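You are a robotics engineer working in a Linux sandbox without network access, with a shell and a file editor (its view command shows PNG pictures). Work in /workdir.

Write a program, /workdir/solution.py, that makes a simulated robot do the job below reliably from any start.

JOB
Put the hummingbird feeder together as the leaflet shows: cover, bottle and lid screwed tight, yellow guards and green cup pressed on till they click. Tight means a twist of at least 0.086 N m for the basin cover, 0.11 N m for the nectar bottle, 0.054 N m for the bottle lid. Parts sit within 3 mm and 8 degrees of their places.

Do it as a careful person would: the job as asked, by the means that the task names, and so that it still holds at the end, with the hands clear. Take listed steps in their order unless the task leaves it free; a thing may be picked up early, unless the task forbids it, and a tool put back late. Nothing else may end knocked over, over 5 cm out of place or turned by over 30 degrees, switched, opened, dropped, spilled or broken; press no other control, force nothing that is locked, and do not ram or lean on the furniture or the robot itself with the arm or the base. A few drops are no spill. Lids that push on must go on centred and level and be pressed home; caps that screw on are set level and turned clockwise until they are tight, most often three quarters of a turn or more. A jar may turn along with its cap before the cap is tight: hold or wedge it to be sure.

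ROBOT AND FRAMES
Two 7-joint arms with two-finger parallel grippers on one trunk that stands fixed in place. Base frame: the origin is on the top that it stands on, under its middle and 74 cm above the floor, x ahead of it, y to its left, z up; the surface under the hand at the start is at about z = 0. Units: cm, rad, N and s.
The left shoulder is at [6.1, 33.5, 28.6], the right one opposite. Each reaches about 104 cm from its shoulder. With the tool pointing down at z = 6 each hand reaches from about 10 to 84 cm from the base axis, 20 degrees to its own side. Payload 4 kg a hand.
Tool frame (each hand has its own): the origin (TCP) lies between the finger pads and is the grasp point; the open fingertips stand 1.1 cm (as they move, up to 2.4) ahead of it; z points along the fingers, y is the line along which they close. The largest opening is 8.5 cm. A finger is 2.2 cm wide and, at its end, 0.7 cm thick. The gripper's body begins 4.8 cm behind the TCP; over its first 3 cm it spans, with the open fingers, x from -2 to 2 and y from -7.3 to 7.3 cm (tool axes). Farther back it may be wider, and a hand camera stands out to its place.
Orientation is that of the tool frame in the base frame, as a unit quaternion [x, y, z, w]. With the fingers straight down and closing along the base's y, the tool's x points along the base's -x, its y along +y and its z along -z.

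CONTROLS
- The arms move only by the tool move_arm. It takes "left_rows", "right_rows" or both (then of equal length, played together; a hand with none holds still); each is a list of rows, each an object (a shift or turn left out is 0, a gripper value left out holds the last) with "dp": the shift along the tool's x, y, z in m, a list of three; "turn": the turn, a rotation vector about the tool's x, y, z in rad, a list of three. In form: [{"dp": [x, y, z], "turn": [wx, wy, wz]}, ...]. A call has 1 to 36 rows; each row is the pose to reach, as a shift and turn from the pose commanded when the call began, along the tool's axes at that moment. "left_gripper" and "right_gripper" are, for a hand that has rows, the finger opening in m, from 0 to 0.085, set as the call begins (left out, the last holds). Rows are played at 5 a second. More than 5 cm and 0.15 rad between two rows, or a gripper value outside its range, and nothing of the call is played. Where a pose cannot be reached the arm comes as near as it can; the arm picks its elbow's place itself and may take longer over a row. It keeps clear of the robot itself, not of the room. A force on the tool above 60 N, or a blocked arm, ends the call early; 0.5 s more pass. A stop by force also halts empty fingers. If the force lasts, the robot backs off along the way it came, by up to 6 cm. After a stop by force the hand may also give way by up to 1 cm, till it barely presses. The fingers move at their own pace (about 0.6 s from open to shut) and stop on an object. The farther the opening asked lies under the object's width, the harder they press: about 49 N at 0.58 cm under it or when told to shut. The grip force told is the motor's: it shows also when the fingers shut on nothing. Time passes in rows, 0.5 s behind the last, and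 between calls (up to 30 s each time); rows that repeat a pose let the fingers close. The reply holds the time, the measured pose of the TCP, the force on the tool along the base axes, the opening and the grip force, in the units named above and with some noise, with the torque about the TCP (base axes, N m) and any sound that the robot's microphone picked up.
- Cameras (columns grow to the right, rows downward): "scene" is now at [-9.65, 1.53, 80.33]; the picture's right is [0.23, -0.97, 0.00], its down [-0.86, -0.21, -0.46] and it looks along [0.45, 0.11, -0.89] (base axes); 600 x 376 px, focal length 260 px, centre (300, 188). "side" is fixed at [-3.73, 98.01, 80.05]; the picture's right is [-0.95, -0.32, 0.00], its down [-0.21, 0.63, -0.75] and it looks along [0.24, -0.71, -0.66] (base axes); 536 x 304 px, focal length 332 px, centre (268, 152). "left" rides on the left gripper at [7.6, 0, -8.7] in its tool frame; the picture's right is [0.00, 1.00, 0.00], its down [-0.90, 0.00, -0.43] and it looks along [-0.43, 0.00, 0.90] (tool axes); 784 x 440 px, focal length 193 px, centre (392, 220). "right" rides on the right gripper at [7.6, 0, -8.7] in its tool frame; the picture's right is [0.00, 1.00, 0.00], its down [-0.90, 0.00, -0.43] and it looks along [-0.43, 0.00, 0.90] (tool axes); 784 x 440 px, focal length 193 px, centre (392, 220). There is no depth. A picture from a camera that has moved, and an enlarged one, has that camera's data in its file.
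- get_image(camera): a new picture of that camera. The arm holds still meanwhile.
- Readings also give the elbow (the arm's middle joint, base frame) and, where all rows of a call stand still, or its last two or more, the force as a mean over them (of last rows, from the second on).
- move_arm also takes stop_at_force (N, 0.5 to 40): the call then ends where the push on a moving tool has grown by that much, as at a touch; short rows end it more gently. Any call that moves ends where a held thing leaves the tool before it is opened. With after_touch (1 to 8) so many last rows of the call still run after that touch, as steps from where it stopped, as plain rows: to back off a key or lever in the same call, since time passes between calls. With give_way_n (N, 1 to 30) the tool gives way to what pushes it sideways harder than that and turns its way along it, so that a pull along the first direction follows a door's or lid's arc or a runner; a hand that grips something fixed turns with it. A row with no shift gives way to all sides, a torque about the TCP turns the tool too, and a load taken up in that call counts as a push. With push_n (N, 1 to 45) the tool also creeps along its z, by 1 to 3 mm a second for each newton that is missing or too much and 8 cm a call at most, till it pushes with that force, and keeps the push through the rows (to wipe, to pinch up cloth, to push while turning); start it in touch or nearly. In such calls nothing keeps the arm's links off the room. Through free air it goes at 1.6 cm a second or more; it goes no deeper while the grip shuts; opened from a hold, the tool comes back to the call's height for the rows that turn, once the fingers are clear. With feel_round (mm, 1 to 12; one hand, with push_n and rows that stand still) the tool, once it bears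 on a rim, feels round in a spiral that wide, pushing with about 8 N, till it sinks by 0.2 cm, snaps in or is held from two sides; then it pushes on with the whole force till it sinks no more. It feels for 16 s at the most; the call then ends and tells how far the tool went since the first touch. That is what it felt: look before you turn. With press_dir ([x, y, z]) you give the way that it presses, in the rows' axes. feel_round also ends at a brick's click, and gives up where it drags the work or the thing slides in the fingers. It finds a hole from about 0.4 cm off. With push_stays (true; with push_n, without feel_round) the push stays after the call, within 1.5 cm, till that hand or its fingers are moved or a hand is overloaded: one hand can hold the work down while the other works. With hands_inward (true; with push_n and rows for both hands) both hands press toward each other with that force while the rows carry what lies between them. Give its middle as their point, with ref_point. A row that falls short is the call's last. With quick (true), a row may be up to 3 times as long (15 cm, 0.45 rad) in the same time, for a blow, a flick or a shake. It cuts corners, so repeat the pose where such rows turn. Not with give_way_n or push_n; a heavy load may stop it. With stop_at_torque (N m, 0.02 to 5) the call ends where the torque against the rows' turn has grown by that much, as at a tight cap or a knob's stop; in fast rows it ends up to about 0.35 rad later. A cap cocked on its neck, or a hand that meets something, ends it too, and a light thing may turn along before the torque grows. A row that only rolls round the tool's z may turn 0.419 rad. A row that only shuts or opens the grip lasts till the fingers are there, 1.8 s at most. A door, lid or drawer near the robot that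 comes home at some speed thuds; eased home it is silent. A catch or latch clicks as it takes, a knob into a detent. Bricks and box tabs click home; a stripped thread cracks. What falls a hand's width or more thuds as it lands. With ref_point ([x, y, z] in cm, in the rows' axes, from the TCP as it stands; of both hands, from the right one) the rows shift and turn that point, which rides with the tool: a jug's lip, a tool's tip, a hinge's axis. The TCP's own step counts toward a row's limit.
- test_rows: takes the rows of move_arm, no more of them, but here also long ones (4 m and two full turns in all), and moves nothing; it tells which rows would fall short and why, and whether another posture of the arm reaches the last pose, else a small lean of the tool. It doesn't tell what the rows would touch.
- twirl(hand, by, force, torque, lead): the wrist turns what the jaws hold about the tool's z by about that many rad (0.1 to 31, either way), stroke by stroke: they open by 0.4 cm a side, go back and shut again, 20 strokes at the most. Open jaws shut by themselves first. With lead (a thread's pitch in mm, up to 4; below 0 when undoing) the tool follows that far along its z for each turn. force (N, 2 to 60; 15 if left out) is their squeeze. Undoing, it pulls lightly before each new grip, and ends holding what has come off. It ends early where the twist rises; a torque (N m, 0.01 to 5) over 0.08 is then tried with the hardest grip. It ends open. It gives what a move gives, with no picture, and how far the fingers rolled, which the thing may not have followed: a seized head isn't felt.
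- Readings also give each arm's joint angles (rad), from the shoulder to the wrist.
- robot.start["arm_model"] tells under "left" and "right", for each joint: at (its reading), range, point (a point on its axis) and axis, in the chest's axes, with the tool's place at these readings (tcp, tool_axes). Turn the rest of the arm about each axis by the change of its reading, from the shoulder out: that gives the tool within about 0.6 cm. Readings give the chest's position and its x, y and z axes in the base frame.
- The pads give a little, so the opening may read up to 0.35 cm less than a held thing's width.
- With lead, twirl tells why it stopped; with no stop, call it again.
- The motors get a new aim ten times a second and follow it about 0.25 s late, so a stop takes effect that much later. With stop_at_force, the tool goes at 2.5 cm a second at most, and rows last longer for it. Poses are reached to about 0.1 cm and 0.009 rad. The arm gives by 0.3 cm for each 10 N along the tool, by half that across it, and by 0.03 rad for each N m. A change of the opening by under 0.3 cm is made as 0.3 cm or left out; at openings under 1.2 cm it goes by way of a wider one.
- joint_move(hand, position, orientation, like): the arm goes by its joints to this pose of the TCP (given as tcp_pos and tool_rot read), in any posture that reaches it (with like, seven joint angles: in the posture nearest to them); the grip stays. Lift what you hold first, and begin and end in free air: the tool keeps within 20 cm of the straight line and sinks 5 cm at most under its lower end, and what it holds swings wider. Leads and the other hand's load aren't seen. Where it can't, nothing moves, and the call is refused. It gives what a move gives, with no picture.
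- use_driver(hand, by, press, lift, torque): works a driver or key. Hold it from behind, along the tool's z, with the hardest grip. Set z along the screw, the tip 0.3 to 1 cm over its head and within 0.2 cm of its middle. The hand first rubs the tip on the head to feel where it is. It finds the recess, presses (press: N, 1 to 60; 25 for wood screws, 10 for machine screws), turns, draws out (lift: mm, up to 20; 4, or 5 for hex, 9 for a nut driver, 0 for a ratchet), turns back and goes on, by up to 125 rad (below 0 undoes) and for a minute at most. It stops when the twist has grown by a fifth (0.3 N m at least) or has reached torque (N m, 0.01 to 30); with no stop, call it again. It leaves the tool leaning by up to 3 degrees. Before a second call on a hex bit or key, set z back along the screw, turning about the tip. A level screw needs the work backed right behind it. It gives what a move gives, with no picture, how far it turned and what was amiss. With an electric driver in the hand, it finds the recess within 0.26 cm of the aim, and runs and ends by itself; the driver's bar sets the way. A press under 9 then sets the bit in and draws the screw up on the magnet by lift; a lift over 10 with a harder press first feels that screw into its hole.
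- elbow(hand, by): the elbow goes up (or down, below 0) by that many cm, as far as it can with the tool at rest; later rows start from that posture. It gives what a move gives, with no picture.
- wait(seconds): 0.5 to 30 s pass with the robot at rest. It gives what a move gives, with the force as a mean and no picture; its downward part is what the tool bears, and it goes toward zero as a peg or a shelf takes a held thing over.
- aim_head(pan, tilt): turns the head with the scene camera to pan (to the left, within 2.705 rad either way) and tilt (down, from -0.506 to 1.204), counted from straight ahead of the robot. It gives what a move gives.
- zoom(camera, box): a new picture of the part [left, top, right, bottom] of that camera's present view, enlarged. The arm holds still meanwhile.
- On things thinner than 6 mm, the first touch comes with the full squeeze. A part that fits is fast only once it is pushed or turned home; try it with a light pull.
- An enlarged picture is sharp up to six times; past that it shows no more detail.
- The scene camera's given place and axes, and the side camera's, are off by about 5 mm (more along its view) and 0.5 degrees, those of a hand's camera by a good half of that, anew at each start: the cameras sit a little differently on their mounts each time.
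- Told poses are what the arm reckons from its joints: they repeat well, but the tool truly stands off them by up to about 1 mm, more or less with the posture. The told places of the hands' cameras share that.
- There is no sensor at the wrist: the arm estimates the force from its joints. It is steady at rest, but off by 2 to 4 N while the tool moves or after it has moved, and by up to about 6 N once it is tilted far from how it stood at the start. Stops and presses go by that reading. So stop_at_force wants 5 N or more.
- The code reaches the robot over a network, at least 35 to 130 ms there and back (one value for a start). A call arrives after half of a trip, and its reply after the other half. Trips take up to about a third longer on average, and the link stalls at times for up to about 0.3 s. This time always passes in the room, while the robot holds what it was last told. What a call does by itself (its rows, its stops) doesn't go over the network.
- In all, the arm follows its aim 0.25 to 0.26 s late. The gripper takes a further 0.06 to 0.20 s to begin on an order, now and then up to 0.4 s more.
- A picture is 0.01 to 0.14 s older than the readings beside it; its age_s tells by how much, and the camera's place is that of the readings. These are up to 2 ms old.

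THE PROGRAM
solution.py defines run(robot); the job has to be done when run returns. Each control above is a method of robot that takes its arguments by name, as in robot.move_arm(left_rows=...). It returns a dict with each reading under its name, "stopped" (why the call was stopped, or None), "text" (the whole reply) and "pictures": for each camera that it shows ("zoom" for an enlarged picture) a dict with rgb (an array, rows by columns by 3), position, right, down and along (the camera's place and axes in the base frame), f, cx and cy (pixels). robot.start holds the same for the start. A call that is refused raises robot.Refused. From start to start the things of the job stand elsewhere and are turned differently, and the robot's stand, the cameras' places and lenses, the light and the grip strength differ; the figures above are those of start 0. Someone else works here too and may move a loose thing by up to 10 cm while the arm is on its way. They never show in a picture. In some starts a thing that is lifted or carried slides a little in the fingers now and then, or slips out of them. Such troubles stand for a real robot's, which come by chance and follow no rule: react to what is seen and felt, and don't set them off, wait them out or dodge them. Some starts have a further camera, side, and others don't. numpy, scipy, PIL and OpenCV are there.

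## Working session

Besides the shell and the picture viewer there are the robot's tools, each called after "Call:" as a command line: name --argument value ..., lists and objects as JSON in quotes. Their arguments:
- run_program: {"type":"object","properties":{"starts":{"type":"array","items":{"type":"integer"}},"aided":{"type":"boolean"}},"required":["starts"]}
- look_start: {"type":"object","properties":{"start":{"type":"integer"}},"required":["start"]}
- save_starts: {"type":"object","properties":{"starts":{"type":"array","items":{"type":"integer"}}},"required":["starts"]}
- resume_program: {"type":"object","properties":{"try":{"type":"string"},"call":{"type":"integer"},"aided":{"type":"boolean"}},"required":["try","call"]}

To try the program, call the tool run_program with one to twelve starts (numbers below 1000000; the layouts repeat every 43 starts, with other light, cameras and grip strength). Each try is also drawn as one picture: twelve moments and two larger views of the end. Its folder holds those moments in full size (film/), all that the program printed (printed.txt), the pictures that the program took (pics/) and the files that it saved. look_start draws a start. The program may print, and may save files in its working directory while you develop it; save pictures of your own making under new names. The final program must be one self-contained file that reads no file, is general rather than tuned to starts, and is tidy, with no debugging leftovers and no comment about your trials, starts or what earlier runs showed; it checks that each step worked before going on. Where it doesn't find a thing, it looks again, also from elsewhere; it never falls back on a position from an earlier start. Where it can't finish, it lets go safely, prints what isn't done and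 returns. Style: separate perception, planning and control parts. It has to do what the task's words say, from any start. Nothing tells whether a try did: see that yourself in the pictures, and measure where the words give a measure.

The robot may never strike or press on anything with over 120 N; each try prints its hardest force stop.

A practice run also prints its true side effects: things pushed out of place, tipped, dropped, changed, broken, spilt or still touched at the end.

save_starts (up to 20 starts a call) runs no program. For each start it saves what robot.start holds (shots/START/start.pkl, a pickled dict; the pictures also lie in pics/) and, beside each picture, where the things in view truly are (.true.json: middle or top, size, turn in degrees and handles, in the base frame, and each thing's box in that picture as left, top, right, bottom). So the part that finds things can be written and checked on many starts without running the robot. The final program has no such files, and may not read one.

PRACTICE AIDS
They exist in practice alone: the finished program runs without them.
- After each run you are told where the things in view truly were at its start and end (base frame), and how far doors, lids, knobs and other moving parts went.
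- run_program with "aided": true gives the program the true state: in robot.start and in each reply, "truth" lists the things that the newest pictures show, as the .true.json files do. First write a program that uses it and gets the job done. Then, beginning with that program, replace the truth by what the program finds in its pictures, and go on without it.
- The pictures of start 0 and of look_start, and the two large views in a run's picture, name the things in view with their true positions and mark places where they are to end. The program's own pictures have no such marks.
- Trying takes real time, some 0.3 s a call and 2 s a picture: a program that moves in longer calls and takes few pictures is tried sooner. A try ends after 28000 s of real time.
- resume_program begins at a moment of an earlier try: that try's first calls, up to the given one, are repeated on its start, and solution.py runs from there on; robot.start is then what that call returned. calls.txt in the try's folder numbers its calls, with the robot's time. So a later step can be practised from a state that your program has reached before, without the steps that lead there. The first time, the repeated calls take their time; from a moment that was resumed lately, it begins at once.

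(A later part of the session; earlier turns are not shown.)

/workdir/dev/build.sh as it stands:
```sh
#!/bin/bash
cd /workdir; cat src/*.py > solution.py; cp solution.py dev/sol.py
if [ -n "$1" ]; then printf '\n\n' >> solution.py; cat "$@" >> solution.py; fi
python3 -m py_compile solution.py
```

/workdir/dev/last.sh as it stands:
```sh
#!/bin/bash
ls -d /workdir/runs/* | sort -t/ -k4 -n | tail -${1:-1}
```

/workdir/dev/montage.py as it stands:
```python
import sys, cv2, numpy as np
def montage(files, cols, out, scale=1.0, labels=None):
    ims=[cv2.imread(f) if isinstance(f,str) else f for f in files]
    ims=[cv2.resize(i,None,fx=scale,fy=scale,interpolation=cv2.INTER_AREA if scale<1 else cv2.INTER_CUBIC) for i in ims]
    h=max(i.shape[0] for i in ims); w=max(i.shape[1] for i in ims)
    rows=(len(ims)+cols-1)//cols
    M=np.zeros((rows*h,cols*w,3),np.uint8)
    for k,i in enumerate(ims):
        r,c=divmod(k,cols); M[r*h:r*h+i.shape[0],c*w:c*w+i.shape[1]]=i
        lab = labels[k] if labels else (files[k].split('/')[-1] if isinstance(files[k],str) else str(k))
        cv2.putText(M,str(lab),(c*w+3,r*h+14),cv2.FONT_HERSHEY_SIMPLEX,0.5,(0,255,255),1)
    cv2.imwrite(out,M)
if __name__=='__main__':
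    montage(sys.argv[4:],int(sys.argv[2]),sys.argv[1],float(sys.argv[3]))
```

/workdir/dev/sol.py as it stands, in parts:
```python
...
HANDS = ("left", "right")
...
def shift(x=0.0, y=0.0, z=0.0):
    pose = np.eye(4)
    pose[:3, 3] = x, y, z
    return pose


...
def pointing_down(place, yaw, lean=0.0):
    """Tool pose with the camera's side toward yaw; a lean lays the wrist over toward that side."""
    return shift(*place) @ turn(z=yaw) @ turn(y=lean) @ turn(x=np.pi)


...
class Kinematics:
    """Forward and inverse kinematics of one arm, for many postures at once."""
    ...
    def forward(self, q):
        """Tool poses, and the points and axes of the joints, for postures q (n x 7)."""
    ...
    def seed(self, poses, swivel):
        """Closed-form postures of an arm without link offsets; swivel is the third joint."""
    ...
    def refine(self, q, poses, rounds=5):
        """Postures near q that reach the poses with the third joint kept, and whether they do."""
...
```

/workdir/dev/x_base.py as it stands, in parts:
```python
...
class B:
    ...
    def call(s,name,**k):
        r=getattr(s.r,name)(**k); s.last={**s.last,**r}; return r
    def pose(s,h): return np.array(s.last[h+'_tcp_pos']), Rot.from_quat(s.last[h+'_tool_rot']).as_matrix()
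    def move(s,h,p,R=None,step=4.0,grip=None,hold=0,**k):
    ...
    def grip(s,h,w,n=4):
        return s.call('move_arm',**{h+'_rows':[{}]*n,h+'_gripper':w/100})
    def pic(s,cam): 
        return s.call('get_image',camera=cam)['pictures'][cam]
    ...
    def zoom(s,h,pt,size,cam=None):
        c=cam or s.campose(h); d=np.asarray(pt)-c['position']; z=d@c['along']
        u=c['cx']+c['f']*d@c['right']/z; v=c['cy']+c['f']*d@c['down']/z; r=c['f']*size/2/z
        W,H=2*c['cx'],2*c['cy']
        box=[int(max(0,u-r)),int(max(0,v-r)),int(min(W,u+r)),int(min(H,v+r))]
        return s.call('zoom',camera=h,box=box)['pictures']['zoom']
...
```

View /workdir/view/m.png

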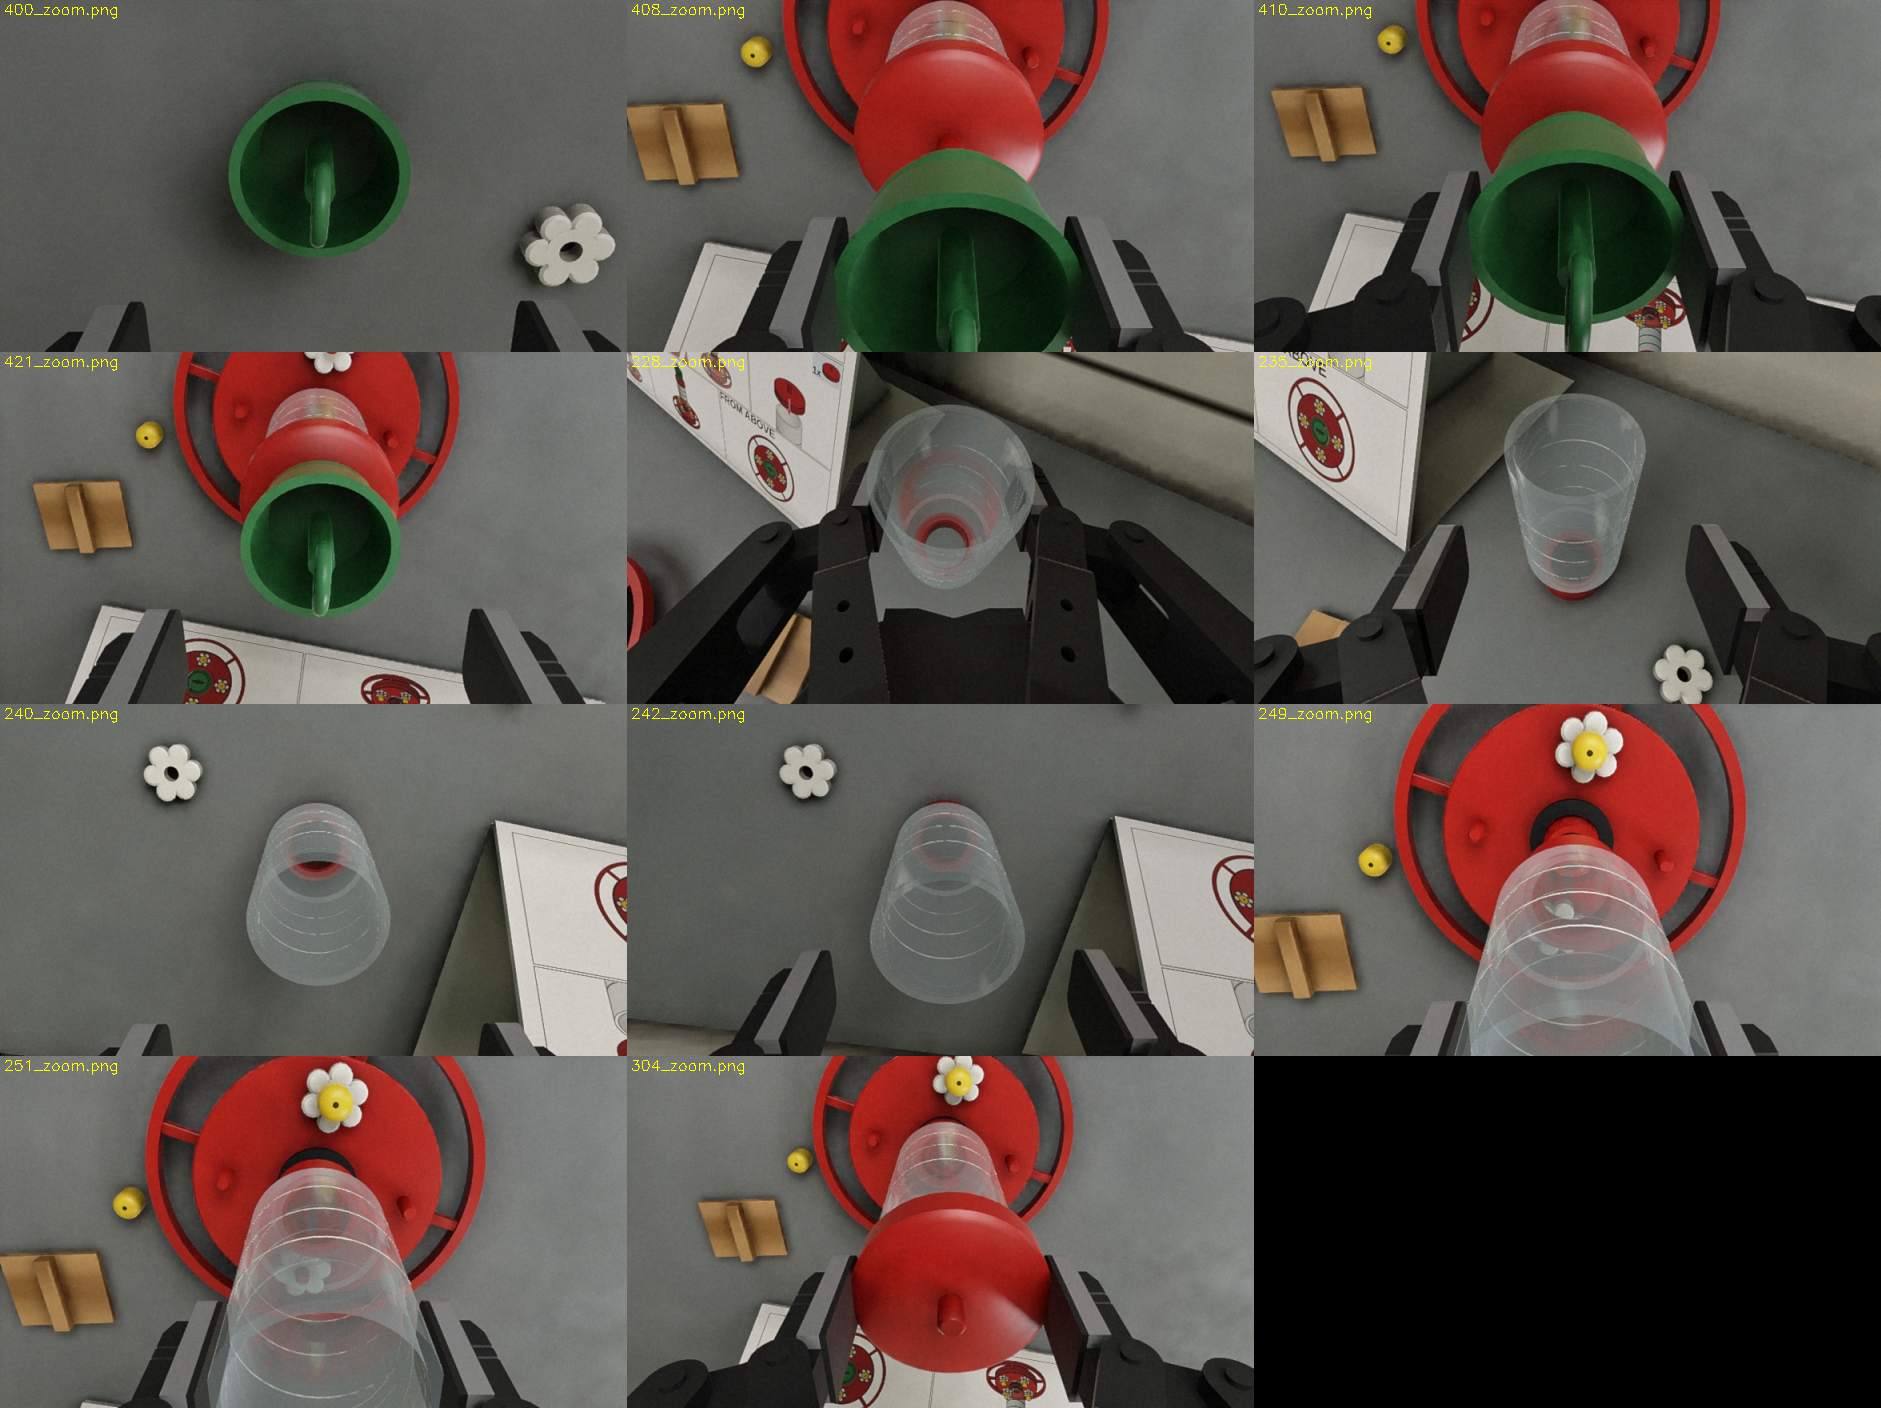

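```bash
cd /workdir
cat > dev/e_body.py <<'EOF'
def run(robot):
    b=B(robot); s=robot.start; chest=shift(*s['chest position']); K={h:Kinematics(s['arm_model'][h],chest) for h in HANDS}
    def jq(h,q):
        T=K[h].forward(q)[0][0]
        return b.call('joint_move',hand=h,position=list(T[:3,3]),orientation=list(Rotation.from_matrix(T[:3,:3]).as_quat()),like=list(q))
    def jt(h,T,sw=0.):
        q,ok=K[h].refine(K[h].seed(T[None],sw),T[None]); assert ok[0]; print('q',q[0].round(2)); jq(h,q[0])
    b.move('left',b.pose('left')[0]+[-5,10,12]); jq('left',K['left'].signs*np.array([0.0,0.1,0,0.55,0,1.9,0]))
    jt('right',pointing_down([36,0,22],0.0,0.5)); b.pic('right')
    jt('right',pointing_down([28,-8,22],-0.3,0.9)); b.pic('right')
    jq('right',K['right'].signs*np.array([0.5,0.1,0,0.55,0,1.9,0]))
    b.call('zoom',camera='side',box=[200,60,536,304])
    jt('left',pointing_down([30,22,15],np.pi)); b.call('zoom',camera='side',box=[150,60,420,250]); b.grip('left',2)
    jt('right',pointing_down([30,-15,26],np.pi/2,-1.0)); b.pic('right'); b.zoom('right',[30,22,25],45); print(b.pose('left'))
    jt('left',pointing_down([30,22,15],np.pi/2*3)); b.zoom('right',[30,22,25],45); b.grip('left',8.5);  b.zoom('right',[30,22,25],45); print(b.pose('left'))
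    for h in HANDS:
        for w in (8.5,5,2): b.grip(h,w); b.call('zoom',camera=h,box=[292,170,492,330]); print(h,b.last[h+'_grip_width'])
EOF
dev/build.sh dev/x_base.py dev/e_body.py
```

```text
(no output)
```

Call:
run_program --starts '[0]' --aided true

```text
start 0: the program ran to its end; ended at 59 s after 30 calls; force stops 0; side effects: none; picture: runs/042_start0/film.png
truly, at the start (base frame, cm): feeder basin middle [32.6, 19.2, 1.7], turned -111.0 degrees; perch ring middle [36.8, 41.0, 0.5], turned 106.0 degrees; port flower middle [51.0, -4.2, 0.4], turned 167.0 degrees; port flower middle [26.0, -25.6, 0.4], turned -123.0 degrees; port flower middle [52.5, -13.0, 0.4], turned -135.0 degrees; port flower middle [27.4, 2.6, 0.4], turned 2.0 degrees; seal ring middle [43.2, 3.5, 1.5], turned -79.0 degrees; basin cover middle [30.6, 60.6, 1.5], turned 168.0 degrees; bee guard middle [36.5, 8.0, 0.7], turned 98.0 degrees; bee guard middle [22.5, 6.1, 0.7], turned -76.0 degrees; bee guard middle [27.3, 7.9, 0.7], turned 96.0 degrees; nectar bottle middle [46.4, -31.1, 2.6], turned 13.0 degrees; bottle lid middle [39.9, -7.5, 1.2], turned -120.0 degrees; ant moat middle [24.1, -17.0, 2.4], turned 40.0 degrees; drying block middle [43.2, 3.5, 0.7], turned -79.0 degrees; leaflet middle [61.6, 25.0, 13.3], turned -94.0 degrees
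truly, at the end (base frame, cm): feeder basin middle [32.6, 19.2, 1.7], turned -111.0 degrees; perch ring middle [36.8, 41.0, 0.5], turned 106.0 degrees; port flower middle [51.0, -4.2, 0.4], turned 167.0 degrees; port flower middle [26.0, -25.6, 0.4], turned -123.0 degrees; port flower middle [52.5, -13.0, 0.4], turned -135.0 degrees; port flower middle [27.4, 2.6, 0.4], turned 2.0 degrees; seal ring middle [43.2, 3.5, 1.5], turned -79.0 degrees; basin cover middle [30.6, 60.6, 1.5], turned 168.0 degrees; bee guard middle [36.5, 8.0, 0.7], turned 98.0 degrees; bee guard middle [13.8, -28.9, 0.7], turned -139.0 degrees; bee guard middle [22.5, 6.1, 0.7], turned -76.0 degrees; bee guard middle [27.3, 7.9, 0.7], turned 96.0 degrees; nectar bottle middle [46.4, -31.1, 2.6], turned 13.0 degrees; bottle lid middle [39.9, -7.5, 1.2], turned -120.0 degrees; ant moat middle [24.1, -17.0, 2.4], turned 40.0 degrees; drying block middle [43.2, 3.5, 0.7], turned -79.0 degrees
q [ 0.63  0.69  0.    1.28 -0.29  1.59 -0.58]
q [ 0.37  0.64  0.    1.66 -0.51  1.61 -0.48]
q [ 0.42  0.15  0.    2.3  -0.    0.69  2.72]
q [-0.33  0.22  0.    2.38 -1.    1.24  2.6 ]
(array([30.03, 22.02, 14.99]), array([[-0.999998, -0.002   ,  0.      ],
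       [-0.002   ,  0.999998,  0.      ],
       [-0.      ,  0.      , -1.      ]]))
q [ 0.42  0.15  0.    2.3  -0.    0.69  1.15]
(array([29.96, 21.97, 15.  ]), array([[-0.00282985, -0.999995  ,  0.00141242],
       [-0.999995  ,  0.00282785, -0.00141642],
       [ 0.00141242, -0.00141642, -0.999998  ]]))
left 8.51
left 4.99
left 2.0
right 8.51
right 4.99
right 2.0
```

```bash
cd /workdir && d=$(dev/last.sh); ls $d/pics/*.png | grep -v 000_; python3 dev/montage.py view/m.png 3 0.8 $(ls $d/pics/*.png | grep -v 000_ | head -9)
```

```text
/workdir/runs/042_start0/pics/006_right.png
/workdir/runs/042_start0/pics/008_right.png
/workdir/runs/042_start0/pics/011_zoom.png
/workdir/runs/042_start0/pics/014_zoom.png
/workdir/runs/042_start0/pics/018_right.png
/workdir/runs/042_start0/pics/019_zoom.png
/workdir/runs/042_start0/pics/022_zoom.png
/workdir/runs/042_start0/pics/024_zoom.png
/workdir/runs/042_start0/pics/026_zoom.png
/workdir/runs/042_start0/pics/029_zoom.png
/workdir/runs/042_start0/pics/031_zoom.png
/workdir/runs/042_start0/pics/033_zoom.png
/workdir/runs/042_start0/pics/036_zoom.png
/workdir/runs/042_start0/pics/038_zoom.png
```

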